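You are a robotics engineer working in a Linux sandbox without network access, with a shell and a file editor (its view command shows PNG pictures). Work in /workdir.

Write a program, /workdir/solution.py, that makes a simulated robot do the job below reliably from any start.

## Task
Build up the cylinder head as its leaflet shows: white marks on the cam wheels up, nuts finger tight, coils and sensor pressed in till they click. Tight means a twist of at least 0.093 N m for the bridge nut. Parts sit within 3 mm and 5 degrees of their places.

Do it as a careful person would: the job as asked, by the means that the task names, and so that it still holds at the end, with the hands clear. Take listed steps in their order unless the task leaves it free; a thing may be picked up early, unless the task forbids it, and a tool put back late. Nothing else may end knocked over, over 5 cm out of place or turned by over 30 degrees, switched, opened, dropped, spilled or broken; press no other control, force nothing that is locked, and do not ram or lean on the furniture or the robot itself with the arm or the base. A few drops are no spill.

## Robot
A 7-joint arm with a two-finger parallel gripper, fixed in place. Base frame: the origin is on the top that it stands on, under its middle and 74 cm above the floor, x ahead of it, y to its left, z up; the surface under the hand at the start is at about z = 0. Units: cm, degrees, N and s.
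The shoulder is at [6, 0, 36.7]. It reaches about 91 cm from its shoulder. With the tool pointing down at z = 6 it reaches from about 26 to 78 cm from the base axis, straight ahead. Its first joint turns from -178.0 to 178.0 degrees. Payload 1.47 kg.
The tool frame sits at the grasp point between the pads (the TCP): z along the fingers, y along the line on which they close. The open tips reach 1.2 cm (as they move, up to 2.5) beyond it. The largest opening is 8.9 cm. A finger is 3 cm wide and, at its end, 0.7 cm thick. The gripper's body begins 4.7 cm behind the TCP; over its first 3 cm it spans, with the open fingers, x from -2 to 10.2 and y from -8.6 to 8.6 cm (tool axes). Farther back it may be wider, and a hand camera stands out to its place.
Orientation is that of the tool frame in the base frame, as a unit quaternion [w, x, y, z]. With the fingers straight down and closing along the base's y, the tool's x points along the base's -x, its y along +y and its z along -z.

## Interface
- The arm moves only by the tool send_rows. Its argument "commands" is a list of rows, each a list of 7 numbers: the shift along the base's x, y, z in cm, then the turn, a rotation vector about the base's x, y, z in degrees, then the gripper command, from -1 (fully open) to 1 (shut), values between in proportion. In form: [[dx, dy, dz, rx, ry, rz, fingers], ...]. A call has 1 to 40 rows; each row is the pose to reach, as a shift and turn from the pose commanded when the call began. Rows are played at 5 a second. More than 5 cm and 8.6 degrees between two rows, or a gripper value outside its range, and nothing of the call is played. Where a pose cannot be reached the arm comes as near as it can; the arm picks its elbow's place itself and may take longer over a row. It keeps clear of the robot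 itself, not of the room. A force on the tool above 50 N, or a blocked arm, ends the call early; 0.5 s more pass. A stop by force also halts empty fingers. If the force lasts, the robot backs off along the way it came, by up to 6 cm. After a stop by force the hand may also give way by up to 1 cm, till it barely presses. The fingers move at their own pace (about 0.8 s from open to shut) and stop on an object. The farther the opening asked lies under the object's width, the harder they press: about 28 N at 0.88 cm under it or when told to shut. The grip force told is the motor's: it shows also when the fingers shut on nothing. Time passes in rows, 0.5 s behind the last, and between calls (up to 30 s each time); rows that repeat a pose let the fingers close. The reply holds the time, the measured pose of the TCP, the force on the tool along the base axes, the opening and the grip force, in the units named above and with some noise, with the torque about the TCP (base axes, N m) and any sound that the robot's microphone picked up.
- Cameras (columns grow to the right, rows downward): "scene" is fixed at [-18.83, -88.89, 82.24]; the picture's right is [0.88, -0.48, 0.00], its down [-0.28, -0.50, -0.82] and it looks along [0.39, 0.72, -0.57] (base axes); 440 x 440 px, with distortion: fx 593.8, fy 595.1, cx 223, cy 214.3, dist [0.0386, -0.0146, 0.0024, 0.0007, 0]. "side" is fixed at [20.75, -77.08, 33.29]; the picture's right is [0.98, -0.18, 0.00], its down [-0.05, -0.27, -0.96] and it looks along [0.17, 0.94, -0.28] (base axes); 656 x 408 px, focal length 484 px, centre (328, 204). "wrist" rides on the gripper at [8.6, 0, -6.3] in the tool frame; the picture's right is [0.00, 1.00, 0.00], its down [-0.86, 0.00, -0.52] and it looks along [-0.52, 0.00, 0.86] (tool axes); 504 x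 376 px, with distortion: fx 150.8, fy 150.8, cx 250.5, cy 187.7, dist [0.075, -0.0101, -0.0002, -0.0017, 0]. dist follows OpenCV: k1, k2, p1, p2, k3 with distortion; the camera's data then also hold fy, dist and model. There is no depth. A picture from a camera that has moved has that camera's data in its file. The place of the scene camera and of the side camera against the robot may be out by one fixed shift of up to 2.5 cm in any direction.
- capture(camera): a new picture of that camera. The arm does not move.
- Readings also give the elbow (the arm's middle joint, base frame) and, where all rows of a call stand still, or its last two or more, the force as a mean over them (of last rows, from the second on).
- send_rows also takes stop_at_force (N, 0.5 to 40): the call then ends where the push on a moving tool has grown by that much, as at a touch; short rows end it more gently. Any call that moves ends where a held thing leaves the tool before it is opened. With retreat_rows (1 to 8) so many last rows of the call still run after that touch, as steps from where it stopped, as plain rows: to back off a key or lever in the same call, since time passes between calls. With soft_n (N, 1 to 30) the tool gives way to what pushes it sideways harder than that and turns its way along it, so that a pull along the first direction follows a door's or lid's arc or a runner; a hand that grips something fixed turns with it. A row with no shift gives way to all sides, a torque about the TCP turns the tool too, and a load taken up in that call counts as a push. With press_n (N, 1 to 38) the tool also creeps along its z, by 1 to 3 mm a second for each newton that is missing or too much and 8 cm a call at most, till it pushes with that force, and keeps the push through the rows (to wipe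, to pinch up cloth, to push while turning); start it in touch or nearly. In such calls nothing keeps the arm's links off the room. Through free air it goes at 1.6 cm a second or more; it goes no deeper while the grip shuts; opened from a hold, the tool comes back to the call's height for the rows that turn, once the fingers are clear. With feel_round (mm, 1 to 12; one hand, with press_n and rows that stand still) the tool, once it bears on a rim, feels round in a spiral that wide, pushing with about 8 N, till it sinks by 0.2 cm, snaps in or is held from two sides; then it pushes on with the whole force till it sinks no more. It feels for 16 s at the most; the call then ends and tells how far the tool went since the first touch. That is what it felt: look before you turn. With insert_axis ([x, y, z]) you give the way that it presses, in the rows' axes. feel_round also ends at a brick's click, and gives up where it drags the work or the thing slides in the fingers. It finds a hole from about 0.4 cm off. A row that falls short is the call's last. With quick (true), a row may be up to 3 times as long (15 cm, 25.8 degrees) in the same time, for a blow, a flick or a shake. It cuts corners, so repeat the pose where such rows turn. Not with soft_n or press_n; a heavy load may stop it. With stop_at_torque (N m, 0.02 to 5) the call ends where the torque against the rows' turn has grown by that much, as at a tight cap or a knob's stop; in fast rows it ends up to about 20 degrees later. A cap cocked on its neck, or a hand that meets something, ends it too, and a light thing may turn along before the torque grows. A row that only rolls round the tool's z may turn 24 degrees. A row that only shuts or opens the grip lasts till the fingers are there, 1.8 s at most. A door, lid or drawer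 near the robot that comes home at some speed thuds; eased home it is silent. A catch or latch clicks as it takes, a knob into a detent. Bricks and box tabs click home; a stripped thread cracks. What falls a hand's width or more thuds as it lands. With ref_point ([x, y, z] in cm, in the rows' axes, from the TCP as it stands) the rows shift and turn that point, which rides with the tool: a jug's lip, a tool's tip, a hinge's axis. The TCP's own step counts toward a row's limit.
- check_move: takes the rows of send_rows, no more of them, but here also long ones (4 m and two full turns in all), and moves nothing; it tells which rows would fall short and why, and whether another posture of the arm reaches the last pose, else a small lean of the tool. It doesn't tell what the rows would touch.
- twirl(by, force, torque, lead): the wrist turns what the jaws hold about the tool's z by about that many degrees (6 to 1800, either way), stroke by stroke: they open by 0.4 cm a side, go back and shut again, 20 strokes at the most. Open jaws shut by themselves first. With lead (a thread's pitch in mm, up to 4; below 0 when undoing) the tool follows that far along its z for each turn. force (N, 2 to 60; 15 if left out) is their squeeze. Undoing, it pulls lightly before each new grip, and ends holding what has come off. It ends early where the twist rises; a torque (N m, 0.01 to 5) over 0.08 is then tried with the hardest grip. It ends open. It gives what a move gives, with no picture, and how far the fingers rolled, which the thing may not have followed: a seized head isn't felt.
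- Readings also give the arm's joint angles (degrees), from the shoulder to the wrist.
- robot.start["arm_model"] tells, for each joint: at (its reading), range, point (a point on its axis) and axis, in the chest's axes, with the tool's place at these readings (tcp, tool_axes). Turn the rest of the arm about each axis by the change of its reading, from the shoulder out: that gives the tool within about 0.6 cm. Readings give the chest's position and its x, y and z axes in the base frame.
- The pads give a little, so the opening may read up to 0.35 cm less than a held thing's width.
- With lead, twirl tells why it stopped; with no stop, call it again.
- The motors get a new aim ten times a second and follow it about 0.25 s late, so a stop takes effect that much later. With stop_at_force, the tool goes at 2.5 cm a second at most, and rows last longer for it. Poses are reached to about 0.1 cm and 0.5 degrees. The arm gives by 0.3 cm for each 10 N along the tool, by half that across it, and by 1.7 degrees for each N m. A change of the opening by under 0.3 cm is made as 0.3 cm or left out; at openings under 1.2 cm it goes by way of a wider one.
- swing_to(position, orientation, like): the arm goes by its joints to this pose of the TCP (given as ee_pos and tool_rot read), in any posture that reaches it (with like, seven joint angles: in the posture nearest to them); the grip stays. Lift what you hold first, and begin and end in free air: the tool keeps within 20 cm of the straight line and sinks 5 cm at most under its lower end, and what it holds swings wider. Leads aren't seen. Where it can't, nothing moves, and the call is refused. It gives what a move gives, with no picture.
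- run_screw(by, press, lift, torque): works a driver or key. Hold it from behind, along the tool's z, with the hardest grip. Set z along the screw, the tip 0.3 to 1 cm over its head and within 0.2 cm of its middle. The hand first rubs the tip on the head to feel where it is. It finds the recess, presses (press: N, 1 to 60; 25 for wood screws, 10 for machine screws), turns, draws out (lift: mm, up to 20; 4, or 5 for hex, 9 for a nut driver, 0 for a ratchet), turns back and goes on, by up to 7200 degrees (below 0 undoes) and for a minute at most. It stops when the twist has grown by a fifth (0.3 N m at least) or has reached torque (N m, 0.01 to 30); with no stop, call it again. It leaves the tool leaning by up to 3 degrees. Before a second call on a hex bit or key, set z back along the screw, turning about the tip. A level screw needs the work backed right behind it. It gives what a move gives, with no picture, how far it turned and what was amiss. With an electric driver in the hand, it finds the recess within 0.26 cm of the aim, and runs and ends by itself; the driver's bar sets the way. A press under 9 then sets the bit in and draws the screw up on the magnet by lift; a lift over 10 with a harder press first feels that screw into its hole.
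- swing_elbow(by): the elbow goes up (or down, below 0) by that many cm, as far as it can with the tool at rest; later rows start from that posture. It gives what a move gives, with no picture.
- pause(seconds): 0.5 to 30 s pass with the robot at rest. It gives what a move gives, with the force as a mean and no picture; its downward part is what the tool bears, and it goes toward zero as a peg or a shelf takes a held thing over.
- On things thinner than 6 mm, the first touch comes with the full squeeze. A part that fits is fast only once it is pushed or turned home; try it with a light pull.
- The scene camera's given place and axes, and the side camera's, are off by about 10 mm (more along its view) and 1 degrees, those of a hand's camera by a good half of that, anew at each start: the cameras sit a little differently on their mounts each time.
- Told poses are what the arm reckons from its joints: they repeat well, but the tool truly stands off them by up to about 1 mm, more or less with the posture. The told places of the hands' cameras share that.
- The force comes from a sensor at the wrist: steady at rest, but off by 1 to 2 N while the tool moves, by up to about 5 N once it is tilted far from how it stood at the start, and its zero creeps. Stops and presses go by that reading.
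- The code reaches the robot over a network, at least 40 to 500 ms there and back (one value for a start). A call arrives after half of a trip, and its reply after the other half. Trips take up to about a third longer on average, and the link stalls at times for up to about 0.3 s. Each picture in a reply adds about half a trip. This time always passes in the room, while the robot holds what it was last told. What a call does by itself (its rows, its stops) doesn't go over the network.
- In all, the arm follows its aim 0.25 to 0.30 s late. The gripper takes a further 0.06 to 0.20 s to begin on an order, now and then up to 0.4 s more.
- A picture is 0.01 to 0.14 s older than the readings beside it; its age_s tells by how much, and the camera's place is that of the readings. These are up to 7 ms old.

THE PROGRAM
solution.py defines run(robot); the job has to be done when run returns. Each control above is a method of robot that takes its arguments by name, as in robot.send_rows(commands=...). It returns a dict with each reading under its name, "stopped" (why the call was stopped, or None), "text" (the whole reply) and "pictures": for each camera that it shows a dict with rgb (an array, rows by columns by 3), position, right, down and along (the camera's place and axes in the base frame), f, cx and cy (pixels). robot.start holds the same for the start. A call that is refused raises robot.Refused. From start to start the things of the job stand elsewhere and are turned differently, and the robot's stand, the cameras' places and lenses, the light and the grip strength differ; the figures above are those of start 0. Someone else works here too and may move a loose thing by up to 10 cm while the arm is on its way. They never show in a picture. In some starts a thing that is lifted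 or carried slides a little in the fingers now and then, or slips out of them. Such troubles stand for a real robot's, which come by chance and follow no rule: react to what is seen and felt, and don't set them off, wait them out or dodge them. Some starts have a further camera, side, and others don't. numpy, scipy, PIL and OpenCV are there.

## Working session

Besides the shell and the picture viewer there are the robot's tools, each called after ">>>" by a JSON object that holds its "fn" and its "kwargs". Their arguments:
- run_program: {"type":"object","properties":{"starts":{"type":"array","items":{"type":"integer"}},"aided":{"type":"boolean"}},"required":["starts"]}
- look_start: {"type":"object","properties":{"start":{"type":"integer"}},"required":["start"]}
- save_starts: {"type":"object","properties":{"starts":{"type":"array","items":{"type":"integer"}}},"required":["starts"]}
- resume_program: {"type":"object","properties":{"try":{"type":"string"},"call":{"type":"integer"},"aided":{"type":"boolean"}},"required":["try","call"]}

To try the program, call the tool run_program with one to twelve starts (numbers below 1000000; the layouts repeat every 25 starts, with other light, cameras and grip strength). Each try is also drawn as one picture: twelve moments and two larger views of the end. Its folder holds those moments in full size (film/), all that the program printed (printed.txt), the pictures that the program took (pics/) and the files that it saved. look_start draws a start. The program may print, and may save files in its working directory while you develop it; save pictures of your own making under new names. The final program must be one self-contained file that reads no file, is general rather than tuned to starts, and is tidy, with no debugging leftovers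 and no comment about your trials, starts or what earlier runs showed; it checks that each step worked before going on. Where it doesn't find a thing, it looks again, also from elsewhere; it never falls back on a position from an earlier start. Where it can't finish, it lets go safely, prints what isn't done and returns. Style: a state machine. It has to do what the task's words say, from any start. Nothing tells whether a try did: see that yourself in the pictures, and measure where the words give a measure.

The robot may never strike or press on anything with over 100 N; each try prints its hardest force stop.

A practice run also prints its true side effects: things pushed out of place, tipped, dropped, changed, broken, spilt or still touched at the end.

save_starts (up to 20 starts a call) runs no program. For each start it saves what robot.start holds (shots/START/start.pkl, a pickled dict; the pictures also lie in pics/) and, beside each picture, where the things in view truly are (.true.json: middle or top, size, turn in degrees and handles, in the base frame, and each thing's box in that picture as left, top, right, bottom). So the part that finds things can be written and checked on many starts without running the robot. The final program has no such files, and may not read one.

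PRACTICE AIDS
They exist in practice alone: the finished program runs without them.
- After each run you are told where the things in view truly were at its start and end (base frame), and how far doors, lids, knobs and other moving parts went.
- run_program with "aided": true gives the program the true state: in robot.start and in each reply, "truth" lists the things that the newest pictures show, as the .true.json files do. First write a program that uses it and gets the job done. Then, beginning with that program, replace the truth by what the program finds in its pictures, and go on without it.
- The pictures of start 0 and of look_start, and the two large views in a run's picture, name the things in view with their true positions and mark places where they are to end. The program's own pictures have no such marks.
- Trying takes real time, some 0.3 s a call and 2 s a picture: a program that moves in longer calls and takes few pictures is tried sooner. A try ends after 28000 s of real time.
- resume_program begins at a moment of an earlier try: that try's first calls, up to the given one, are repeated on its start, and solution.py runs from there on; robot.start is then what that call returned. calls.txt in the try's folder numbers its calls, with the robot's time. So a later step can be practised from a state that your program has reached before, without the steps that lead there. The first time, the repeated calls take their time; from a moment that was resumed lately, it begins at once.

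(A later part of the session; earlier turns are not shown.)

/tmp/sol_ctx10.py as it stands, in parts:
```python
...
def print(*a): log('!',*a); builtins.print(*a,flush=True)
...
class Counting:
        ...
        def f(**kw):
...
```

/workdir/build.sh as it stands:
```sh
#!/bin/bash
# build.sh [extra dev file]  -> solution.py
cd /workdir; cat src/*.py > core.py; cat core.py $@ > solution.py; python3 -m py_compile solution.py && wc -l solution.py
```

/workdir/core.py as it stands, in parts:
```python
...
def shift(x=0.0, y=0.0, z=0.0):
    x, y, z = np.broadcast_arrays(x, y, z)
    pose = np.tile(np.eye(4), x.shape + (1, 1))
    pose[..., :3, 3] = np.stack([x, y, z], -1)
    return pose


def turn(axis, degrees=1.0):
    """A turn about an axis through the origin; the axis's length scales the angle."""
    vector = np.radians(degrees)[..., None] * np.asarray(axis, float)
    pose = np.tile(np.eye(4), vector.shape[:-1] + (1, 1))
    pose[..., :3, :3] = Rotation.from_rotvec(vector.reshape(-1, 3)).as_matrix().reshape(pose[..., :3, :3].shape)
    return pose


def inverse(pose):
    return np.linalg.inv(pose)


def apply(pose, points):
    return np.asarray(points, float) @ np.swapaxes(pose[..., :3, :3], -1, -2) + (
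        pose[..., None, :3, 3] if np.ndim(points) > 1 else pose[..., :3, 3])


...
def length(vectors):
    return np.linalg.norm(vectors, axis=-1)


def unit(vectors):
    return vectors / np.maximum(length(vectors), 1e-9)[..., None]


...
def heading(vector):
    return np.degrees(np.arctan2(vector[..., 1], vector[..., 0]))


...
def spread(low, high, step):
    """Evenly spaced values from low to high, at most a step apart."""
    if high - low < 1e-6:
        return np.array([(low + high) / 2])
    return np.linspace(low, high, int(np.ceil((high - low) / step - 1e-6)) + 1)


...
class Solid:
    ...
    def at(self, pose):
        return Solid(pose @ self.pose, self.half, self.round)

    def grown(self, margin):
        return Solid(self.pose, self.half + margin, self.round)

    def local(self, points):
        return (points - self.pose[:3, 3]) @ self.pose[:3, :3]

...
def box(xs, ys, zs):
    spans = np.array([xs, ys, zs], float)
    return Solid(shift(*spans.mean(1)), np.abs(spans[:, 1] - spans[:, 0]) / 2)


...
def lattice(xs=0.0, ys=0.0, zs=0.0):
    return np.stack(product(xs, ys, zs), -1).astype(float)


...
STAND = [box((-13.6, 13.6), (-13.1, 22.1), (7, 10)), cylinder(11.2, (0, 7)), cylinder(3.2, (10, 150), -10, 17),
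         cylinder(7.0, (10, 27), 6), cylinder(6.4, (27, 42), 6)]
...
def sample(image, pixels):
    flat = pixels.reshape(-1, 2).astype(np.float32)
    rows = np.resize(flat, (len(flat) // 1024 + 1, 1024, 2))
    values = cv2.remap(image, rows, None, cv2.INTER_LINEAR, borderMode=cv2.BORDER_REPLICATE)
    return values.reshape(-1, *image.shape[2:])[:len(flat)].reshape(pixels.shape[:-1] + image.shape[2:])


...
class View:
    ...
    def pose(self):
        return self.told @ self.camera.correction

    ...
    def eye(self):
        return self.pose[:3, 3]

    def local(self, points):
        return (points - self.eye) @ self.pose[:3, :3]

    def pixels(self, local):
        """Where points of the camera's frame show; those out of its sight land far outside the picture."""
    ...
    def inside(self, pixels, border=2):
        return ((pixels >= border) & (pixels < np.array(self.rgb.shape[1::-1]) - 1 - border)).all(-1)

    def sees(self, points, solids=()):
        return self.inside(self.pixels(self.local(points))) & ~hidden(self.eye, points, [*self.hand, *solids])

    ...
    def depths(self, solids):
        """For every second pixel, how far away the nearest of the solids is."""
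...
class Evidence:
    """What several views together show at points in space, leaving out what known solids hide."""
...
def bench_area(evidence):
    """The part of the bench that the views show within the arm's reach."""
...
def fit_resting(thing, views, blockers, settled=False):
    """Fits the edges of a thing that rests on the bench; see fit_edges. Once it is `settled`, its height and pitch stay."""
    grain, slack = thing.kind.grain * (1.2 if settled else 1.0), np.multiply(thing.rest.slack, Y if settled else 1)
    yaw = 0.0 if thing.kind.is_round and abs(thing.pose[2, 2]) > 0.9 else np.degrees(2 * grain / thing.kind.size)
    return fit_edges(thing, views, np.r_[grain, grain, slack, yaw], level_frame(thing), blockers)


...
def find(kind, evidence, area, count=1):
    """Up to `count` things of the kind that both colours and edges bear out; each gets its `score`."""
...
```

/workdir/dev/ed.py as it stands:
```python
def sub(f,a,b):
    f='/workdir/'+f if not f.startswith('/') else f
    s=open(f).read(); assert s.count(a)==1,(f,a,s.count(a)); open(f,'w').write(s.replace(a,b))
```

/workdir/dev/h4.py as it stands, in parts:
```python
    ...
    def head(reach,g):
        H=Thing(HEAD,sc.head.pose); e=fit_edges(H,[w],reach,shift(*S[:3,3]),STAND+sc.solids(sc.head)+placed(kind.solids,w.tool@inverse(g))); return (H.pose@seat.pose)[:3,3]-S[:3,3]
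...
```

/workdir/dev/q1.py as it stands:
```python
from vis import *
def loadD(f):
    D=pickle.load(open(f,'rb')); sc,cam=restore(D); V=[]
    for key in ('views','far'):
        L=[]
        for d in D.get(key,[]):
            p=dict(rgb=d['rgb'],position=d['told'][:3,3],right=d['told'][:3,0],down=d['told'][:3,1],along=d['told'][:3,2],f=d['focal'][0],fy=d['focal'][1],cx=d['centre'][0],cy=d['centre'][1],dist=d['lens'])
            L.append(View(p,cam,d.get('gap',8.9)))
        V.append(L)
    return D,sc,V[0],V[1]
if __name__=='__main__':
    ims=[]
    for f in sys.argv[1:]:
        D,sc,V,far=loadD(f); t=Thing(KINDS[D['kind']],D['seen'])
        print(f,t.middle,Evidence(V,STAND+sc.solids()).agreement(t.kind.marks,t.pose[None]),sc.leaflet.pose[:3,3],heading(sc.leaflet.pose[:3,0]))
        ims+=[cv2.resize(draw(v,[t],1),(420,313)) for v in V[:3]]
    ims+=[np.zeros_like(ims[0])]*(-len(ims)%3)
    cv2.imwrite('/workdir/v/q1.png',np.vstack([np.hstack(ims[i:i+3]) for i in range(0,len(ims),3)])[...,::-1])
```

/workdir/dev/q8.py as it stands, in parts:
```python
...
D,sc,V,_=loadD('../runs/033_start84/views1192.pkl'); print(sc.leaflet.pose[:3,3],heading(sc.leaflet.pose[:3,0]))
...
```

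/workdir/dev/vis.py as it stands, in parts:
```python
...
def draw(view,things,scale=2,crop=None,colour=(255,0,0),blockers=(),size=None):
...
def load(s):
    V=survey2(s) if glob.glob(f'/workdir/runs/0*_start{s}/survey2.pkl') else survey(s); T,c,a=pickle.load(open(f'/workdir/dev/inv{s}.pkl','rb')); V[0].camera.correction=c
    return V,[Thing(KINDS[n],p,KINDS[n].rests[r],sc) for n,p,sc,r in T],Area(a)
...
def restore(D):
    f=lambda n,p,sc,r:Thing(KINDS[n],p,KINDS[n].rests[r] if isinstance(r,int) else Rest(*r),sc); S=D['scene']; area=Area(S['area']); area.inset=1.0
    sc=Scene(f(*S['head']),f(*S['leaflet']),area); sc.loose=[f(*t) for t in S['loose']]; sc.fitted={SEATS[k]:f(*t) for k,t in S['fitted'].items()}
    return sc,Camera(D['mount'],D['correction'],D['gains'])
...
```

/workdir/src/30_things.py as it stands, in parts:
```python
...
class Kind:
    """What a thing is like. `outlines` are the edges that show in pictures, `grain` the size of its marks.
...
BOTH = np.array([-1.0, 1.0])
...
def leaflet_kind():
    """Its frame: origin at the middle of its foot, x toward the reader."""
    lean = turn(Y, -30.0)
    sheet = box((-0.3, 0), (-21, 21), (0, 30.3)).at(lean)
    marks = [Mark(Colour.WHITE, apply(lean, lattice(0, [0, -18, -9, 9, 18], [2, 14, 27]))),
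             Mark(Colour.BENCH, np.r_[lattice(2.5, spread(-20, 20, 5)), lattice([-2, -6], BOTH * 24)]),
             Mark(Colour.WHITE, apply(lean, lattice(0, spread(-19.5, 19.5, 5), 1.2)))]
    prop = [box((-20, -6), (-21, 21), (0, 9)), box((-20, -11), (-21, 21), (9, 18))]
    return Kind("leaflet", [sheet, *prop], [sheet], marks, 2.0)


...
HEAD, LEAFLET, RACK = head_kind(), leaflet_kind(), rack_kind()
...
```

```bash
cd /workdir && cat dev/log.py dev/q4.py dev/ed.py; cat dev/vis.py | head -60; ls runs | tail -30; df -h /workdir | tail -1
```

```text
import pickle, time, os, copy
def fmt(a):
    if isinstance(a,np.ndarray): return '['+' '.join(f'{x:.2f}' if abs(x)<20 else f'{x:.1f}' for x in a.ravel())+']'
    return f'{a:.2f}' if isinstance(a,(float,np.floating)) else str(a)
import builtins, resource
def log(*a):
    with open('log.txt','a') as f: builtins.print(*map(fmt,a),file=f)
def print(*a): log('!',*a); builtins.print(*a,flush=True)
def log_tail(job): return ' '.join(l for l in job.arm.robot.last['text'].split('\n') if 'rolled' in l)[:150]
def log_truth(job,thing):
    T=[t for t in job.arm.robot.truth if thing.kind.name.split()[-1] in t['name'] and 'board' not in t['name'] and 'rack' not in t['name'] and 'tray' not in t['name'] and not (thing.kind is BRIDGE and 'nut' in t['name']) and not('camshaft' in t['name'] and thing.kind.name!=t['name'])]
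    if not T: return ''
    mid=thing.middle if thing.kind is not HEAD else apply(thing.pose,[1.7,0,6.25])
    t=min(T,key=lambda t:length(t['centre']-mid)); return 'T'+fmt(t['centre']-mid)+f"t{t.get('tilt')}"
def log_tilt(thing):
    T=[t for t in Counting.me.truth if t['name']==thing.kind.name]; return f"tilt{T[0].get('tilt')}" if T else ''
def log_views(job,tag,views): pickle.dump(snapshot(job,views=[pack(v) for v in views],seat=SEATS.index(job.seat),truth=job.arm.robot.truth),open(f'{tag}{job.arm.robot.n}.pkl','wb'))
def log_examined(job,thing,seen,views):
    log('  examined',seen.kind.name,len(views),'tilt',angle_between(seen.pose[:3,2],Z),'score',seen.score,seen.middle,log_truth(job,seen))
    pickle.dump(snapshot(job,views=[pack(v) for v in views],far=[pack(v) for v in job.quest.views[:8]],kind=thing.kind.name,pose=thing.pose,seen=seen.pose),open(f'exam{job.arm.robot.n}.pkl','wb'))
class Counting:
    def __init__(s,robot): Counting.me=s; s.r=robot; s.n=0; s.t=0; s.pics=0; s.Refused=robot.Refused; s.start=robot.start; s.last=robot.start; s.truth=[]; s.truths={}
    def __getattr__(s,name):
        def f(**kw):
            try: r=getattr(s.r,name)(**kw)
            except s.Refused as e: log('    refused',name,str(e)[:170]); raise
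            s.n+=1; s.t=r.get('time_s',s.t)
            if 'ee_pos' in r: s.last=r
            if name=='capture' and r.get('truth'):
                s.truth=r['truth']; s.truth=s.truth['things'] if isinstance(s.truth,dict) and 'things' in s.truth else s.truth
                with open('truth.pkl','ab') as g: pickle.dump((s.n,s.truth),g)
            if 'heard' in r.get('text',''): log('   ',[l for l in r['text'].split('\n') if 'heard' in l],name,s.n)
            if re.search('left the|limit|block',r.get('stopped') or '') or r.get('stopped') and not kw.get('stop_at_force') and not kw.get('feel_round') and name!='twirl': log('    stopped',name,s.n,r['stopped'][:150],np.array(r.get('ee_pos')),r.get('finger_gap'))
            if name=='check_move' and r.get('would fall short'): log('    check_move:',r['text'][:260].replace('\n',' '))
            return r
        return f
def pack(v): return dict(rgb=v.rgb,told=v.told,focal=v.focal,centre=v.centre,lens=v.lens,gap=v.gap)
_init=View.__init__
def _view(s,picture,camera,gap): _init(s,picture,camera,gap); s.gap=gap
View.__init__=_view
def things_of(sc): 
    f=lambda t:(t.kind.name,t.pose,t.score,(t.rest.pose,t.rest.slack,t.rest.enclosed) if t.rest else 0)
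    return dict(head=f(sc.head),leaflet=f(sc.leaflet),loose=[f(t) for t in sc.loose],fitted={SEATS.index(s):f(t) for s,t in sc.fitted.items()},area=sc.area.hull.points[sc.area.hull.vertices])
def snapshot(job,**more):
    c=job.arm.camera; return dict(scene=things_of(job.scene),mount=c.mount,correction=c.correction,gains=c.gains,opening=job.arm.opening,**more)
def log_state(job,state):
    r=job.arm.robot; log(f'{state.name} #{r.n} t{r.t:.0f} cpu{time.process_time():.0f} m{resource.getrusage(0).ru_maxrss//1024}')
    if state is State.CHOOSE: pickle.dump(snapshot(job,quest=job.quest and (job.quest.kind.name,job.quest.spot,job.quest.rounds)),open(f'state{r.n}.pkl','wb'))
def log_scene(job,views):
    sc=job.scene; log('  scene',len(views),' '.join(f"{k.name[:3]}:{min([t.score for t in sc.parts(k)]+[1]):.2f}"+(f'(-{sc.missing(k)})' if sc.missing(k) else '') for k in STOCK))
    pickle.dump(snapshot(job,views=[pack(v) for v in views]),open(f'views{job.arm.robot.n}.pkl','wb'))
def log_plan(job):
    p=job.plan; lean=lambda T:round(angle_between(T[:3,2],-Z))
    if isinstance(p,Touch): log('  plan drag',p.thing.kind.name,p.thing.middle,p.offset,lean(p.tool)); return
    log('  plan',SEATS.index(job.seat),p.thing.kind.name,p.thing.middle,f'STAGE t{angle_between(p.stage.pose[:3,2],Z):.0f} h{p.stage.height}' if p.stage else '',p.cost,'w',p.grip.width,'lean',lean(p.start.way(p.grip).tool),lean(p.end.way(p.grip).tool))
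def log_hand(job,view,tag):
    kind=job.plan.thing.kind; frame=view.tool@shift(z=1.5); out=[]; prior=view.tool@inverse(job.grip.tool)
    out=[fit_edges(Thing(kind,prior),[view],[0.05,0.05,0,0,0,0],frame)]
    if tag=='now':
        p=pose_in_fingers(Thing(kind,prior),view)
        if not np.allclose(p,prior): out+=['SLID',apply(p,kind.middle)-apply(prior,kind.middle),turn_between(prior,p)]
    log('  hand',tag,job.arm.robot.n,*out,job.arm.gap,log_truth(job,Thing(kind,prior)))
    pickle.dump(snapshot(job,kind=kind.name,grip=job.grip.tool,width=job.grip.width,gap=job.arm.gap),open(f'hand{job.arm.robot.n}.pkl','wb'))
ALL={k.name:k for k in (HEAD,LEAFLET,*STOCK)}
def restore(D):
    f=lambda n,p,sc,r:Thing(ALL[n],p,ALL[n].rests[r] if isinstance(r,int) else Rest(*r),sc); S=D['scene']; area=Area(S['area']); area.inset=1.0
    sc=Scene(f(*S['head']),f(*S['leaflet']),area); sc.loose=[f(*t) for t in S['loose']]; sc.fitted={SEATS[k]:f(*t) for k,t in S['fitted'].items()}
    return sc,Camera(D['mount'],D['correction'],D['gains'])
RESUME=None
def run(robot):
    robot=Counting(robot)
    if RESUME is None: return guarded(Job(robot),State.SURVEY)
    D=pickle.load(open(RESUME,'rb')); robot.n=int(RESUME.split('state')[-1][:-4])
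    robot.start=dict(robot.r.pause(seconds=.5)); robot.start['pictures']=robot.r.capture(camera='wrist')['pictures']; robot.n+=2
    job=Job(robot); job.scene,job.arm.camera=restore(D); job.arm.opening=D['opening']; q=D.get('quest'); job.quest=Quest(ALL[q[0]],q[1]) if q else None
    guarded(job,State.CHOOSE)
def guarded(job,state):
    try: job.run(state)
    except Exception:
        import traceback; log(traceback.format_exc()); raise
from vis import *
import re as _re
def drag_states():
    for d in ('033_start77','033_start76','032_start63','032_start67','033_start84','032_start66'):
        L=open(f'../runs/{d}/log.txt').read().split('\n')
        i=[k for k,l in enumerate(L) if 'plan drag' in l][0]; n=_re.search(r'#(\d+)',L[i-1]).group(1)
        D=pickle.load(open(f'../runs/{d}/state{n}.pkl','rb')); sc,cam=restore(D)
        seat=next(s for s in SEATS if s not in sc.fitted); m=np.array(_re.search(r'\[(.*?)\]',L[i]).group(1).split(),float)
        yield d,n,sc,seat,min(sc.parts(seat.kind),key=lambda t:length(t.middle-m))
if __name__=='__main__':
  for d,n,sc,seat,t in drag_states():
    for label,ign in (('now',()),('no cams',[x for x in sc.fitted.values() if x.kind in CAMS or x.kind in (BRIDGE,COIL,NUT)])):
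        P=source_place(sc,t,*ign); rows=[]; cnt=dict(ch=0,hand=0,post=0,empty=0,loaded=0); best=-9
        for g in grips_of(t.kind):
            parts=P.choices(g)
            if not len(parts): continue
            cnt['ch']+=1; tools=parts@g.tool
            r=np.minimum(hand_room(tools,g.width+NARROW,P.obstacles+[BENCH]),hand_room(tools,g.width,P.obstacles)); best=max(best,r.max())
            if r.max()<=0: continue
            cnt['hand']+=1; tools=tools[r>0]; j,c=best_postures(tools,P.obstacles+[BENCH],load_of(t.kind,g))
            if not np.isfinite(c).any(): continue
            cnt['post']+=1; k=np.argmin(c)
            if not P.lane(tools[k],j[k],g.width+NARROW,NO_LOAD): continue
            cnt['empty']+=1
            if P.lane(tools[k],j[k],g.width,load_of(t.kind,g)): cnt['loaded']+=1
        print(d,n,t.kind.name,t.middle,round(heading(lying_axis(t))),label,cnt,'best hand %.2f'%best,'head',sc.head.pose[:2,3],round(heading(sc.head.pose[:3,0])))
def sub(f,a,b):
    f='/workdir/'+f if not f.startswith('/') else f
    s=open(f).read(); assert s.count(a)==1,(f,a,s.count(a)); open(f,'w').write(s.replace(a,b))
import sys,pickle,time,json,glob
sys.path.insert(0,'/workdir'); sys.path.insert(0,'/workdir/dev')
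from core import *
import core
from geo import sheet, pk
np.set_printoptions(linewidth=200,suppress=True,precision=2)
core.log=lambda *a:None; core.log_tilt=lambda *a:''
def draw(view,things,scale=2,crop=None,colour=(255,0,0),blockers=(),size=None):
    pts=[]
    for t in things:
        sh=t.kind; eye=apply(inverse(t.pose),view.eye)
        P=np.concatenate([s.edges(eye,0.55*sh.grain)[0] for s in sh.outlines]); P=P[~hidden(eye,P,[s.grown(-.02) for s in sh.solids])]
        P=apply(t.pose,P); P=P[view.sees(P,blockers)]; pts.append(view.pixels(view.local(P)))
    uv=np.concatenate(pts) if pts else np.zeros((0,2)); im=view.rgb; o=np.zeros(2)
    if crop is not None and len(uv):
        mid=(uv.min(0)+uv.max(0))/2; h=int(max(np.ptp(uv,axis=0).max()/2+crop,16)); o=np.round(mid-h).astype(int)
        im=cv2.copyMakeBorder(im,400,400,400,400,0)[o[1]+400:o[1]+400+2*h,o[0]+400:o[0]+400+2*h]
        if size: scale=size/(2*h)
    elif crop is not None: return np.zeros((size or 50,size or 50,3),np.uint8)
    im=np.ascontiguousarray(cv2.resize(im,None,fx=scale,fy=scale,interpolation=cv2.INTER_CUBIC))
    for p in (uv-o+.5)*scale-.5: cv2.circle(im,(int(round(p[0]*4)),int(round(p[1]*4))),4,colour,-1,cv2.LINE_AA,2)
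    return im
def truth(s):
    T={}
    for f in sorted(glob.glob(f'/workdir/shots/{s%25}/pics/*.true.json')):
        for t in json.load(open(f))['things']: T[(t['name'],tuple(t['centre']))]=t
    return list(T.values())

def survey(s):
    f=glob.glob(f'/workdir/runs/0*_start{s}/survey.pkl')[0]; cam=Camera(CAMERA_MOUNT)
    st=pickle.load(open(f'/workdir/shots/{s}/start.pkl','rb'))
    w,x,y,z=st['tool_rot']; T=shift(*st['ee_pos']); T[:3,:3]=Rotation.from_quat([x,y,z,w]).as_matrix()
    cam.mount=inverse(T)@camera_pose(st['pictures']['wrist'])
    V=[View(p,cam,8.9) for p in pickle.load(open(f,'rb'))]; cam.balance(V); return V
PAL=np.array([(90,50,20),(255,220,0),(130,130,130),(-50,-50,0),(-80,-80,60),(125,125,125),(255,0,0),(0,200,255),(0,255,0),(255,120,255)])/255
def false(v): return np.clip(np.einsum('chw,ck->hwk',np.array([v.colours[c] for c in Colour],float),PAL),0,255).astype(np.uint8)
KINDS={k.name:k for k in (HEAD,LEAFLET,RACK,TRAY,BOARD,INLET_CAM,EXHAUST_CAM,TAPPET,BRIDGE,NUT,COIL,SENSOR)}
def load(s):
    V=survey2(s) if glob.glob(f'/workdir/runs/0*_start{s}/survey2.pkl') else survey(s); T,c,a=pickle.load(open(f'/workdir/dev/inv{s}.pkl','rb')); V[0].camera.correction=c
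    return V,[Thing(KINDS[n],p,KINDS[n].rests[r],sc) for n,p,sc,r in T],Area(a)
def mosaic(V,things,area=None,res=.18,z=1.5,marks=(),lim=None):
    lo,hi=(area.hull.min_bound-3,area.hull.max_bound+3) if lim is None else map(np.array,lim)
    xs=np.arange(hi[0],lo[0],-res); ys=np.arange(hi[1],lo[1],-res); P=lattice(xs,ys,z)
    best=np.zeros(len(P)); im=np.zeros((len(P),3)); big=STAND[:1]+STAND[3:]+[t.solids[0] for t in things if t.kind is LEAFLET]
    for v in V:
        d=P-v.eye; w=(-d[:,2]/length(d))**2/length(d); uv=v.pixels(v.local(P)); ok=v.inside(uv); c,r=(uv*ok[:,None]).astype(int).T
        w=w*ok*(length(d)<v.depths(v.hand+big)[r//2,c//2]); m=w>best; best[m]=w[m]
        g=110/np.median(v.rgb[...,1][v.colours[Colour.BENCH]>200]) if (v.colours[Colour.BENCH]>200).any() else 1
        im[m]=sample(v.rgb,uv[m])*g
    im=np.ascontiguousarray(np.clip(im,0,255).reshape(len(xs),len(ys),3).astype(np.uint8))
    px=lambda p:np.stack([(hi[1]-p[...,1])/res,(hi[0]-p[...,0])/res],-1).astype(np.int32)
    if area is not None: cv2.polylines(im,[px(area.hull.points[area.hull.vertices])],True,(0,255,0),1)
    for t in things:
        B=t.kind.balls; pts=(apply(t.pose,B[:,:3])[:,None]+ring(1,0,12)*(B[:,3,None,None]+.3)).reshape(-1,3)
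        cv2.polylines(im,[cv2.convexHull(px(pts))],True,(0,255,255),1); cv2.putText(im,f'{t.kind.name[0]}{t.score*100:.0f}',tuple(px(t.middle)+[8,0]),0,.36,(255,255,0),1)
    for m in marks: cv2.drawMarker(im,tuple(px(np.array(m))),(255,0,0),1,7,1)
    return im
def views_from(D):
    cam=Camera(D['mount']); V=[]
    for d in D['views']:
026_start50
027_start50
028_start50
029_start50
030_start50
031_start50
032_start60
032_start61
032_start62
032_start63
032_start64
032_start65
032_start66
032_start67
033_start76
033_start77
033_start78
033_start79
033_start80
033_start81
033_start82
033_start83
033_start84
033_start85
034_start28
034_start3
035_start63
035_start67
035_start76
035_start77
/dev/vda        252G  6.4G   75G   8% /
```

```bash
cd /workdir && sed -n 60,80p dev/vis.py; cat src/40_view.py | sed -n 1,125p; grep -il "leaflet" shots/*/pics/*.true.json | head; ls runs/033_start84 | head -20; ls -t v | head -5; ls -t dev | head -12
```

```text
    for d in D['views']:
        p=dict(rgb=d['rgb'],position=d['told'][:3,3],right=d['told'][:3,0],down=d['told'][:3,1],along=d['told'][:3,2],f=d['focal'][0],fy=d['focal'][1],cx=d['centre'][0],cy=d['centre'][1],dist=d['lens'])
        V.append(View(p,cam,d.get('gap',8.9)))
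    cam.balance(V[:8]); return V
def survey2(s): return views_from(pickle.load(open(sorted(glob.glob(f'/workdir/runs/0*_start{s}/survey2.pkl'))[-1],'rb')))
def head_truth(s):
    h=[t for t in truth(s) if t['name']=='cylinder head'][0]; return shift(*h['centre'][:2],0)@turn(Z,h['yaw'])@shift(-1.7)
def restore(D):
    f=lambda n,p,sc,r:Thing(KINDS[n],p,KINDS[n].rests[r] if isinstance(r,int) else Rest(*r),sc); S=D['scene']; area=Area(S['area']); area.inset=1.0
    sc=Scene(f(*S['head']),f(*S['leaflet']),area); sc.loose=[f(*t) for t in S['loose']]; sc.fitted={SEATS[k]:f(*t) for k,t in S['fitted'].items()}
    return sc,Camera(D['mount'],D['correction'],D['gains'])
def unpack(d,cam):
    p=dict(rgb=d['rgb'],position=d['told'][:3,3],right=d['told'][:3,0],down=d['told'][:3,1],along=d['told'][:3,2],f=d['focal'][0],fy=d['focal'][1],cx=d['centre'][0],cy=d['centre'][1],dist=d['lens'])
    return View(p,cam,d.get('gap',8.9))
def captures(run): return [int(l.split()[0]) for l in open(f'/workdir/runs/{run}/calls.txt') if l.split()[-1]=='capture']
def pic(run,n,cam,gap=8.9):
    from PIL import Image
    fs=sorted(glob.glob(f'/workdir/runs/{run}/pics/*_wrist.json'),key=lambda f:int(f.split('/')[-1].split('_')[0]))[1:]
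    f=fs[captures(run).index(n)][:-5]
    p=json.load(open(f+'.json')); p['rgb']=np.array(Image.open(f+'.png').convert('RGB')); return View(p,cam,gap)
def kth(run,k,cam,gap=8.9):


# ---------------------------------------------------------------------------------------------------------
# Pictures of the wrist camera
# ---------------------------------------------------------------------------------------------------------

BENCH_COLOUR = np.array([1.27, 1.0, 0.79])


@dataclass
class Camera:
    """The wrist camera's told place on the tool, what that is off by, and the gains that take out its colour cast."""
    mount: np.ndarray
    correction: np.ndarray = field(default_factory=shift)
    gains: np.ndarray = field(default_factory=lambda: np.ones(3))

    def balance(self, views):
        colours = np.concatenate([view.rgb[:210:2, 100:400:2].reshape(-1, 3) for view in views]).astype(float)
        self.gains = np.ones(3)
        for _ in range(2):
            red, _, blue = (colours * self.gains).T
            bench = np.median(colours[(red - blue) / (red + blue + 10) > 0.15], 0)
            self.gains = BENCH_COLOUR * bench[1] / bench


def camera_pose(picture):
    pose = shift(*picture["position"])
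    pose[:3, :3] = Rotation.from_matrix(np.array([picture[axis] for axis in ("right", "down", "along")]).T).as_matrix()
    return pose


def sample(image, pixels):
    flat = pixels.reshape(-1, 2).astype(np.float32)
    rows = np.resize(flat, (len(flat) // 1024 + 1, 1024, 2))
    values = cv2.remap(image, rows, None, cv2.INTER_LINEAR, borderMode=cv2.BORDER_REPLICATE)
    return values.reshape(-1, *image.shape[2:])[:len(flat)].reshape(pixels.shape[:-1] + image.shape[2:])


def ramp(values, low, high):
    return np.clip((values - low) / (high - low), 0, 1)


def colour_maps(rgb, gains):
    """For each Colour, how surely each pixel shows it (0 to 255)."""
    red, green, blue = np.moveaxis(np.minimum(rgb * gains, 255 * gains.min()).astype(np.float32), -1, 0)
    red = np.where(rgb[..., 0] > 248, np.maximum(red, 1.75 * green - 0.75 * blue), red)
    warmth, redness = (red - blue) / (red + blue + 16), (red - green) / (red + green + 16)
    greenness, yellowness = (green - np.maximum(red, blue)) / (green + 16), (green - blue) / (red + 16)
    wooden = ramp(warmth, 0.07, 0.13) * ramp(warmth, 0.5, 0.4)
    pine_hue = ramp(cv2.blur(red - green, (3, 3)) / cv2.blur(red - blue, (3, 3)).clip(1), 0.52, 0.47)
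    bare = wooden * (1 - pine_hue)
    level = np.median(green[bare > 0.7]) if (bare > 0.7).sum() > 2000 else 100.0
    nearby = (cv2.blur(bare * green, (31, 31)) + 0.03 * level) / (cv2.blur(bare, (31, 31)) + 0.03)
    pine = wooden * pine_hue * ramp(green / level, 0.6, 0.9)
    grey = ramp(warmth, 0.12, 0.06) * ramp(warmth, -0.3, -0.2) * ramp(greenness, 0.2, 0.1)
    maps = {Colour.BENCH: wooden - pine, Colour.PINE: pine, Colour.GREY: grey,
            Colour.DARK: ramp(red / nearby, 0.85, 0.55),
            Colour.DULL: grey * ramp(green / nearby, 1.15, 0.8),
            Colour.WHITE: grey * ramp(green / level, 1.1, 1.45),
            Colour.RED: ramp(redness, 0.25, 0.38) * ramp(yellowness, 0.2, 0.12),
            Colour.BLUE: ramp(warmth, -0.15, -0.28), Colour.GREEN: ramp(greenness, 0.08, 0.18),
            Colour.ORANGE: ramp(warmth, 0.26, 0.36) * ramp(redness, 0.13, 0.18) * ramp(red / nearby, 0.6, 0.9)}
    return {colour: (255 * shown).astype(np.uint8) for colour, shown in maps.items()}


@lru_cache(maxsize=None)
def pixel_rays(size, focal, centre, lens):
    """Unit rays, in the camera's frame, through every second pixel."""
    rows, columns = product(np.arange(0.5, size[0], 2), np.arange(0.5, size[1], 2))
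    matrix = np.array([[focal[0], 0, centre[0]], [0, focal[1], centre[1]], [0, 0, 1]])
    flat = cv2.undistortPoints(np.stack([columns, rows], -1)[:, None], matrix, np.array(lens))[:, 0]
    return unit(np.c_[flat, np.ones(len(flat))])


class View:
    """One picture, with the place that it was taken from and the hand that shows in it."""

    def __init__(self, picture, camera, gap):
        self.camera, self.rgb, self.told = camera, np.asarray(picture["rgb"]), camera_pose(picture)
        self.focal = np.array([picture["f"], picture.get("fy", picture["f"])])
        self.centre = np.array([picture["cx"], picture["cy"]])
        self.lens = np.array(picture.get("dist", np.zeros(5)), float)
        self.tool = self.told @ inverse(camera.mount)
        self.hand = placed(finger_solids(round(gap, 1)) + PALM[:1], self.tool)

    @property
    def pose(self):
        return self.told @ self.camera.correction

    @property
    def eye(self):
        return self.pose[:3, 3]

    def local(self, points):
        return (points - self.eye) @ self.pose[:3, :3]

    def pixels(self, local):
        """Where points of the camera's frame show; those out of its sight land far outside the picture."""
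        x, y = np.moveaxis(local[..., :2] / np.maximum(local[..., 2:], 1e-3), -1, 0)
        k1, k2, p1, p2, k3 = self.lens
        square = np.minimum(x * x + y * y, 4.5)
        radial = 1 + square * (k1 + square * (k2 + square * k3))
        bent = [x * radial + 2 * p1 * x * y + p2 * (square + 2 * x * x), y * radial + 2 * p2 * x * y + p1 * (square + 2 * y * y)]
        return np.where(square[..., None] < 4.5, np.stack(bent, -1) * self.focal + self.centre, -99.0)

    def inside(self, pixels, border=2):
        return ((pixels >= border) & (pixels < np.array(self.rgb.shape[1::-1]) - 1 - border)).all(-1)

    def sees(self, points, solids=()):
        return self.inside(self.pixels(self.local(points))) & ~hidden(self.eye, points, [*self.hand, *solids])

    @cached_property
    def colours(self):
        return colour_maps(self.rgb, self.camera.gains)

    def depths(self, solids):
        """For every second pixel, how far away the nearest of the solids is."""
        rays = pixel_rays(*(tuple(v) for v in (self.rgb.shape[:2], self.focal, self.centre, self.lens))) @ self.pose[:3, :3].T
        depths = np.full(len(rays), np.inf)
        for solid in solids:
            way = solid.pose[:3, 3] - self.eye
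            beside = way @ way - solid.half @ solid.half
            near = np.flatnonzero(rays @ way > np.sqrt(beside)) if beside > 0 else slice(None)
            depths[near] = np.minimum(depths[near], solid.entry(self.eye, rays[near]))
        return depths.reshape((self.rgb.shape[0] + 1) // 2, -1).astype(np.float32)
calls.txt
check1483.pkl
check1657.pkl
check1965.pkl
check2270.pkl
check2874.pkl
exam1030.pkl
exam1112.pkl
exam2469.pkl
exam2520.pkl
exam543.pkl
exam641.pkl
film
film.png
hand1049.pkl
hand109.pkl
hand1131.pkl
hand1136.pkl
hand114.pkl
hand1141.pkl
q1.png
a.png
b.png
h1.png
wrist2.png
q8.py
q7.py
q6.py
x_drag.py
q5.py
q4.py
q3.py
q2.py
q1.py
log.py
g12.py
g11.py
```

```bash
cd /workdir/dev && cat q8.py; cat > r1.py <<'E'
from vis import *
import os
runs=sorted(glob.glob('../runs/03[23]_start*'))+sorted(glob.glob('../runs/02[0-5]_start*'))
for d in runs:
    fs=sorted(glob.glob(d+'/views*.pkl'),key=lambda f:int(f.split('views')[-1][:-4]))
    if not fs: continue
    D=pickle.load(open(fs[0],'rb'))
    try: sc,cam=restore(D)
    except Exception as e: continue
    s=int(d.split('start')[1])
    print(d,s%25,len(D['views']),sc.leaflet.pose[:2,3],'%.1f'%heading(sc.leaflet.pose[:3,0]),'%.2f'%sc.leaflet.score)
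E
OMP_NUM_THREADS=1 python3 r1.py
```

```text
from q1 import *
D,sc,V,_=loadD('../runs/033_start84/views1192.pkl'); print(sc.leaflet.pose[:3,3],heading(sc.leaflet.pose[:3,0]))
for n in ('1197','1202','1206'):
    pass
ims=[cv2.resize(draw(v,[sc.leaflet,sc.loose[-1]],1),(504,376)) for v in V[:4]]
cv2.imwrite('/workdir/v/q1.png',np.vstack([np.hstack(ims[i:i+2]) for i in range(0,len(ims),2)])[...,::-1])
../runs/032_start60 10 26 [63.26  2.16] 135.4 0.77
../runs/032_start61 11 26 [48.06 10.28] -179.9 0.63
../runs/032_start62 12 26 [48.03 30.52] -180.0 0.65
../runs/032_start63 13 26 [ 48.02 -10.22] 179.5 0.55
../runs/032_start64 14 26 [46.61 31.32] -179.8 0.69
../runs/032_start65 15 26 [48.09 10.26] -179.8 0.62
../runs/032_start66 16 26 [48.08 10.2 ] -179.8 0.65
../runs/032_start67 17 26 [48.07 10.35] -179.7 0.62
../runs/033_start76 1 26 [47.61  0.99] -179.1 0.62
../runs/033_start77 2 26 [47.93 20.16] -135.0 0.69
../runs/033_start78 3 26 [47.97 15.32] -179.9 0.70
../runs/033_start79 4 26 [48.   13.58] -179.3 0.70
../runs/033_start80 5 26 [46.67 32.  ] -178.5 0.63
../runs/033_start81 6 26 [48.02 10.13] -179.6 0.67
../runs/033_start82 7 26 [48.07 20.94] -179.7 0.60
../runs/033_start83 8 26 [47.96 10.27] -179.6 0.54
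../runs/033_start84 9 26 [48.09 25.59] -179.8 0.63
../runs/033_start85 10 26 [63.19  1.97] 135.4 0.57
../runs/023_start50 0 26 [48.01 20.38] -179.9 0.71
../runs/023_start51 1 26 [47.66  1.02] -178.9 0.57
```

```bash
cd /workdir/dev && cat q1.py | head -20; cat > r2.py <<'E'
from q1 import *
ims=[]
for d in ('033_start84','033_start81','033_start80','033_start76'):
    fs=sorted(glob.glob(f'../runs/{d}/views*.pkl'),key=lambda f:int(f.split('views')[-1][:-4]))
    D,sc,V,_=loadD(fs[0])
    P=apply(sc.leaflet.pose@turn(Y,-30.),lattice(0,spread(-21,21,3),spread(0,30,3)))
    k=np.argsort([-v.sees(P,STAND).sum() for v in V])[:2]
    ims+=[draw(V[i],[sc.leaflet],1.5) for i in k]
cv2.imwrite('/workdir/v/q1.png',np.vstack([np.hstack(ims[i:i+2]) for i in range(0,4,2)])[...,::-1])
cv2.imwrite('/workdir/v/q2.png',np.vstack([np.hstack(ims[i:i+2]) for i in range(4,8,2)])[...,::-1])
E
OMP_NUM_THREADS=1 python3 r2.py
```

```text
from vis import *
def loadD(f):
    D=pickle.load(open(f,'rb')); sc,cam=restore(D); V=[]
    for key in ('views','far'):
        L=[]
        for d in D.get(key,[]):
            p=dict(rgb=d['rgb'],position=d['told'][:3,3],right=d['told'][:3,0],down=d['told'][:3,1],along=d['told'][:3,2],f=d['focal'][0],fy=d['focal'][1],cx=d['centre'][0],cy=d['centre'][1],dist=d['lens'])
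            L.append(View(p,cam,d.get('gap',8.9)))
        V.append(L)
    return D,sc,V[0],V[1]
if __name__=='__main__':
    ims=[]
    for f in sys.argv[1:]:
        D,sc,V,far=loadD(f); t=Thing(KINDS[D['kind']],D['seen'])
        print(f,t.middle,Evidence(V,STAND+sc.solids()).agreement(t.kind.marks,t.pose[None]),sc.leaflet.pose[:3,3],heading(sc.leaflet.pose[:3,0]))
        ims+=[cv2.resize(draw(v,[t],1),(420,313)) for v in V[:3]]
    ims+=[np.zeros_like(ims[0])]*(-len(ims)%3)
    cv2.imwrite('/workdir/v/q1.png',np.vstack([np.hstack(ims[i:i+3]) for i in range(0,len(ims),3)])[...,::-1])
```

View /workdir/v/q1.png

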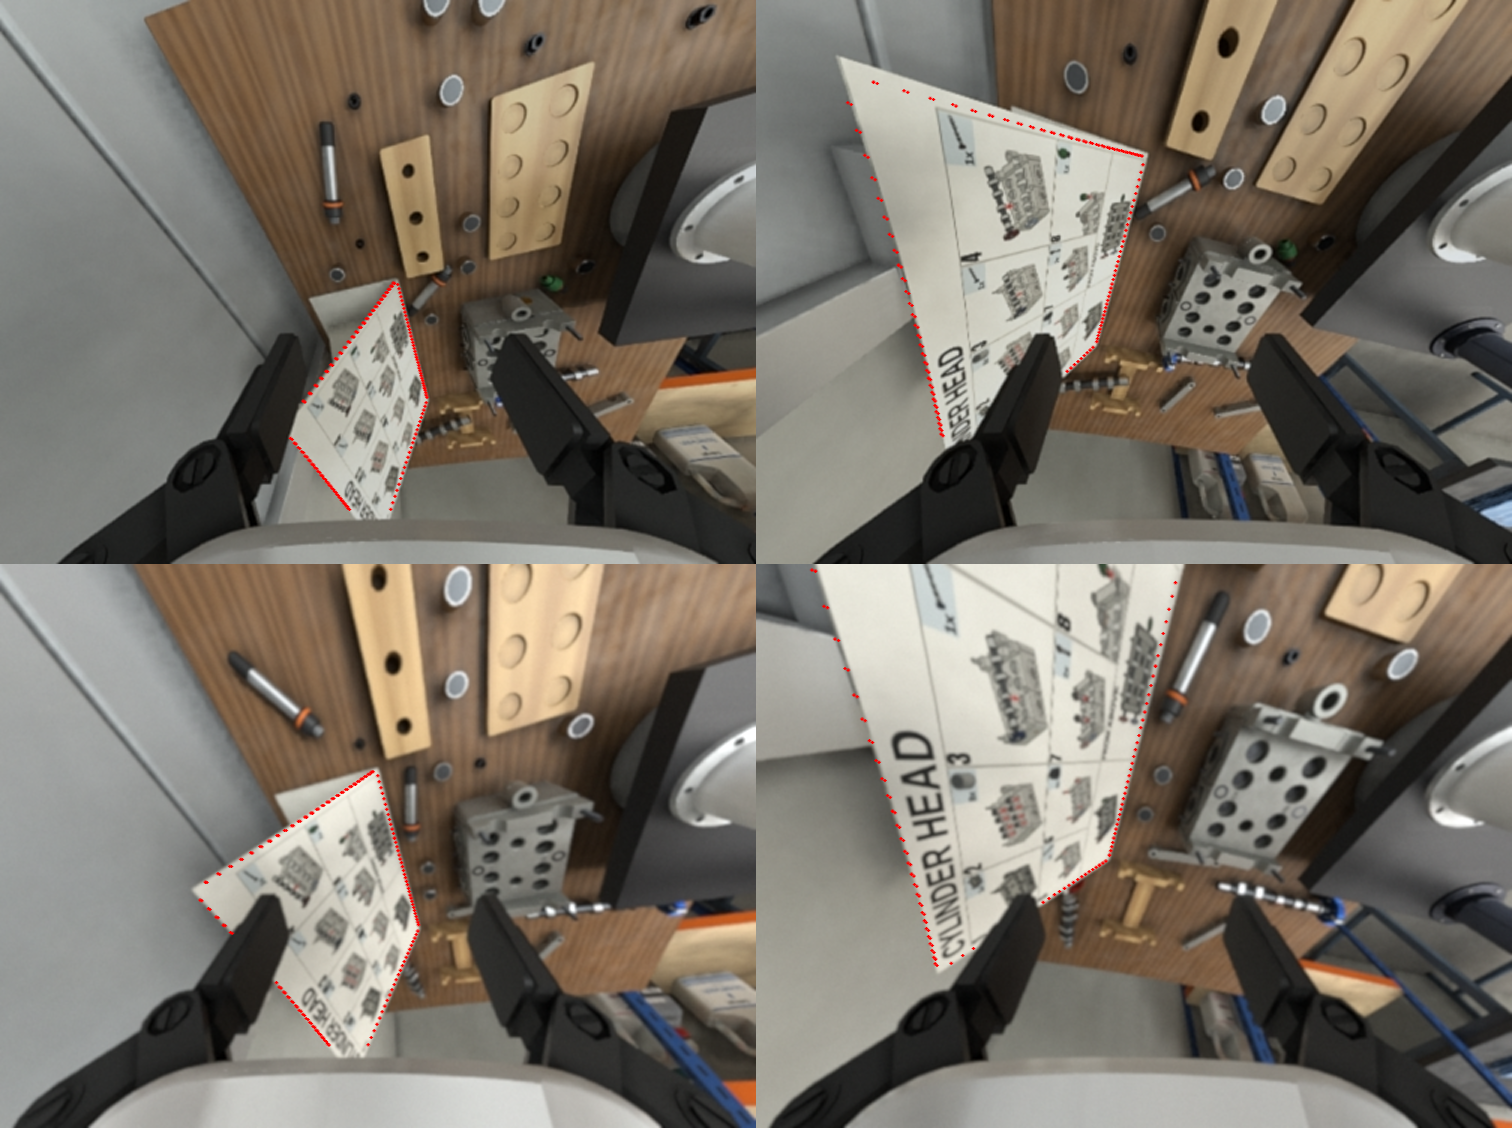

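```bash
cd /workdir/dev && cat > r3.py <<'E'
from q1 import *
from scipy.optimize import minimize
def edges_score(V,pose,w,l,lean,z0,blk):
    F=pose@shift(z=z0)@turn(Y,-lean)
    ys=spread(-w+.5,w-.5,1.5); zs=spread(.5,l-.5,1.5)
    P=np.r_[lattice(0,ys,0),lattice(0,ys,l),lattice(0,-w,zs),lattice(0,w,zs)]
    N=np.r_[np.tile(-Z,(len(ys),1)),np.tile(Z,(len(ys),1)),np.tile(-Y,(len(zs),1)),np.tile(Y,(len(zs),1))]
    tot=0;n=0
    for v,g,m in V:
        if (v.eye-F[:3,3])@F[:3,0]<3: continue
        p=v.pixels(v.local(apply(F,P))); q=v.pixels(v.local(apply(F,P+.1*N))); d=unit(q-p)
        ok=v.inside(p,6)&(m[np.clip(p[:,1].astype(int)//2,0,187),np.clip(p[:,0].astype(int)//2,0,251)]>length(apply(F,P)-v.eye))
        if not ok.any(): continue
        c=np.mean([sample(g,p[ok]-k*d[ok])-sample(g,p[ok]+k*d[ok]) for k in (1.,2.,3.)],0)
        tot+=np.tanh(c/40).sum(); n+=ok.sum()
    return tot/max(n,1)
for d in ('033_start84','033_start81','033_start80','033_start76','033_start77','033_start85','032_start64','033_start82'):
    fs=sorted(glob.glob(f'../runs/{d}/views*.pkl'),key=lambda f:int(f.split('views')[-1][:-4]))
    D,sc,V,_=loadD(fs[0])
    W=[(v,v.rgb.min(-1).astype(np.float32),v.depths([s.grown(.4) for s in v.hand+STAND+sc.head.solids])) for v in V]
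    f=lambda x:-edges_score(W,sc.leaflet.pose@shift(x[0],x[1])@turn(Z,x[2]),21+x[3],30.3+x[4],30+x[5],x[6],None)
    r=minimize(f,np.array([.4,0,0,0,0,0,0.]),method='Nelder-Mead',options=dict(initial_simplex=np.r_[[np.zeros(7)],np.eye(7)*.8]+[.4,0,0,0,0,0,0],maxfev=700,xatol=.02,fatol=1e-4))
    print(d,r.x,'%.2f -> %.2f'%(-f(np.zeros(7)),-r.fun))
E
OMP_NUM_THREADS=1 python3 r3.py
```

```text
033_start84 [ 0.3   0.56 -0.02  0.08 -0.25  0.13  0.58] 0.78 -> 0.97
033_start81 [ 0.34  0.29 -0.46  0.09 -0.22  0.17  0.63] 0.79 -> 0.95
033_start80 [ 0.31  0.45 -0.1   0.08 -0.24 -0.24  0.62] 0.86 -> 0.99
033_start76 [ 0.31  0.31 -0.34  0.02 -0.24  0.17  0.67] 0.65 -> 0.96
033_start77 [ 0.35  0.49  0.01  0.17 -0.24  0.35  0.6 ] 0.64 -> 0.95
033_start85 [ 0.19  0.41  0.07  0.05 -0.35  0.13  0.69] 0.80 -> 0.97
032_start64 [ 0.33  0.48  0.12 -0.02 -0.14 -0.11  0.59] 0.83 -> 0.96
033_start82 [ 0.33  0.38 -0.2   0.06 -0.22  0.04  0.57] 0.77 -> 0.97
```

```bash
cd /workdir/dev && cat > e.py <<'E'
from ed import sub
sub('src/30_things.py','''    lean = turn(Y, -30.0)
    sheet = box((-0.3, 0), (-21, 21), (0, 30.3)).at(lean)
''','''    lean = shift(z=0.6) @ turn(Y, -30.0)
    sheet = box((0, 0), BOTH * 21.05, (0, 30.05)).at(lean)
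''')
sub('src/30_things.py','''    prop = [box((-20, -6), (-21, 21), (0, 9)), box((-20, -11), (-21, 21), (9, 18))]
    return Kind("leaflet", [sheet, *prop], [sheet], marks, 2.0)''','''    solids = [box((-2, 0), BOTH * 21.05, (0, 30.05)).at(lean), box((-20, 0), BOTH * 21, (0, 0.6)),
              box((-20, -5), BOTH * 21, (0, 9)), box((-20, -10.5), BOTH * 21, (9, 18))]
    return Kind("leaflet", solids, [sheet], marks, 2.0)''')
E
python3 e.py; cd ..; ./build.sh dev/log.py; cd dev; cat > r4.py <<'E'
from q1 import *
for d in sorted(glob.glob('../runs/03[23]_start*')):
    fs=sorted(glob.glob(f'{d}/views*.pkl'),key=lambda f:int(f.split('views')[-1][:-4]))
    D,sc,V,_=loadD(fs[0]); old=sc.leaflet.pose; corr=V[0].camera.correction
    V[0].camera.correction=np.eye(4)
    ev=Evidence(V[:8],list(STAND)); L=find(LEAFLET,ev,bench_area(ev)); V[0].camera.correction=corr
    t=L[0]; p0=t.pose; e=fit_resting(t,V[:16],STAND+sc.head.solids); p1=t.pose; e2=fit_resting(t,V,STAND+sc.head.solids)
    f=lambda p:np.r_[(inverse(old)@p)[:2,3],heading((inverse(old)@p)[:3,0])]
    print(d[-7:],'%.2f'%t.score,f(p0),f(p1),'%.2f'%e,f(t.pose),'%.2f'%e2)
E
OMP_NUM_THREADS=1 python3 r4.py
```

```text
2818 solution.py
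start60 0.77 [-0.35  0.71 -0.43] [0.24 0.57 0.13] 0.91 [0.26 0.56 0.1 ] 0.88
start61 0.67 [ 0.61  0.97 -0.98] [ 0.32  0.3  -0.18] 0.91 [ 0.34  0.3  -0.23] 0.90
start62 0.62 [0.11 0.31 0.19] [0.36 0.54 0.17] 0.85 [0.38 0.5  0.05] 0.82
start63 0.53 [-0.74  0.31  0.39] [ 0.27 -0.24  0.48] 0.84 [ 0.27 -0.23  0.5 ] 0.81
start64 0.71 [0.26 0.47 0.4 ] [0.31 0.48 0.18] 0.87 [0.32 0.47 0.17] 0.81
start65 0.47 [ 0.79  0.39 -0.42] [ 0.35  0.29 -0.16] 0.80 [ 0.36  0.29 -0.21] 0.84
start66 0.66 [-0.58  0.85  0.49] [ 0.29  0.21 -0.15] 0.86 [ 0.3   0.19 -0.21] 0.86
start67 0.67 [-0.2   0.92 -0.51] [ 0.28  0.29 -0.32] 0.95 [ 0.29  0.3  -0.3 ] 0.89
start76 0.62 [ 0.08  0.23 -0.73] [ 0.25  0.28 -0.43] 0.96 [ 0.27  0.28 -0.46] 0.94
start77 0.83 [ 0.38  0.57 -0.15] [ 0.34  0.41 -0.15] 0.92 [ 0.35  0.43 -0.11] 0.90
start78 0.76 [-0.06  0.35  0.38] [ 0.3   0.31 -0.03] 0.88 [ 0.31  0.31 -0.04] 0.87
start79 0.71 [ 0.96  0.53 -0.53] [ 0.32  0.32 -0.09] 0.89 [ 0.31  0.31 -0.13] 0.90
start80 0.68 [ 0.59 -0.03  0.65] [0.33 0.52 0.1 ] 0.93 [0.35 0.51 0.03] 0.92
start81 0.70 [ 0.89  0.4  -0.78] [ 0.34  0.29 -0.35] 0.83 [ 0.34  0.26 -0.43] 0.81
start82 0.60 [ 0.74 -0.59  0.47] [ 0.32  0.47 -0.04] 0.81 [ 0.3   0.39 -0.26] 0.82
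start83 0.57 [-0.91  1.18 -0.56] [ 0.26  0.27 -0.34] 0.90 [ 0.26  0.27 -0.32] 0.89
start84 0.72 [ 1.03  0.42 -0.44] [0.35 0.58 0.05] 0.89 [ 0.36  0.55 -0.01] 0.88
start85 0.52 [-0.18  2.48 -0.61] [0.22 0.44 0.08] 0.93 [0.23 0.41 0.05] 0.92
```

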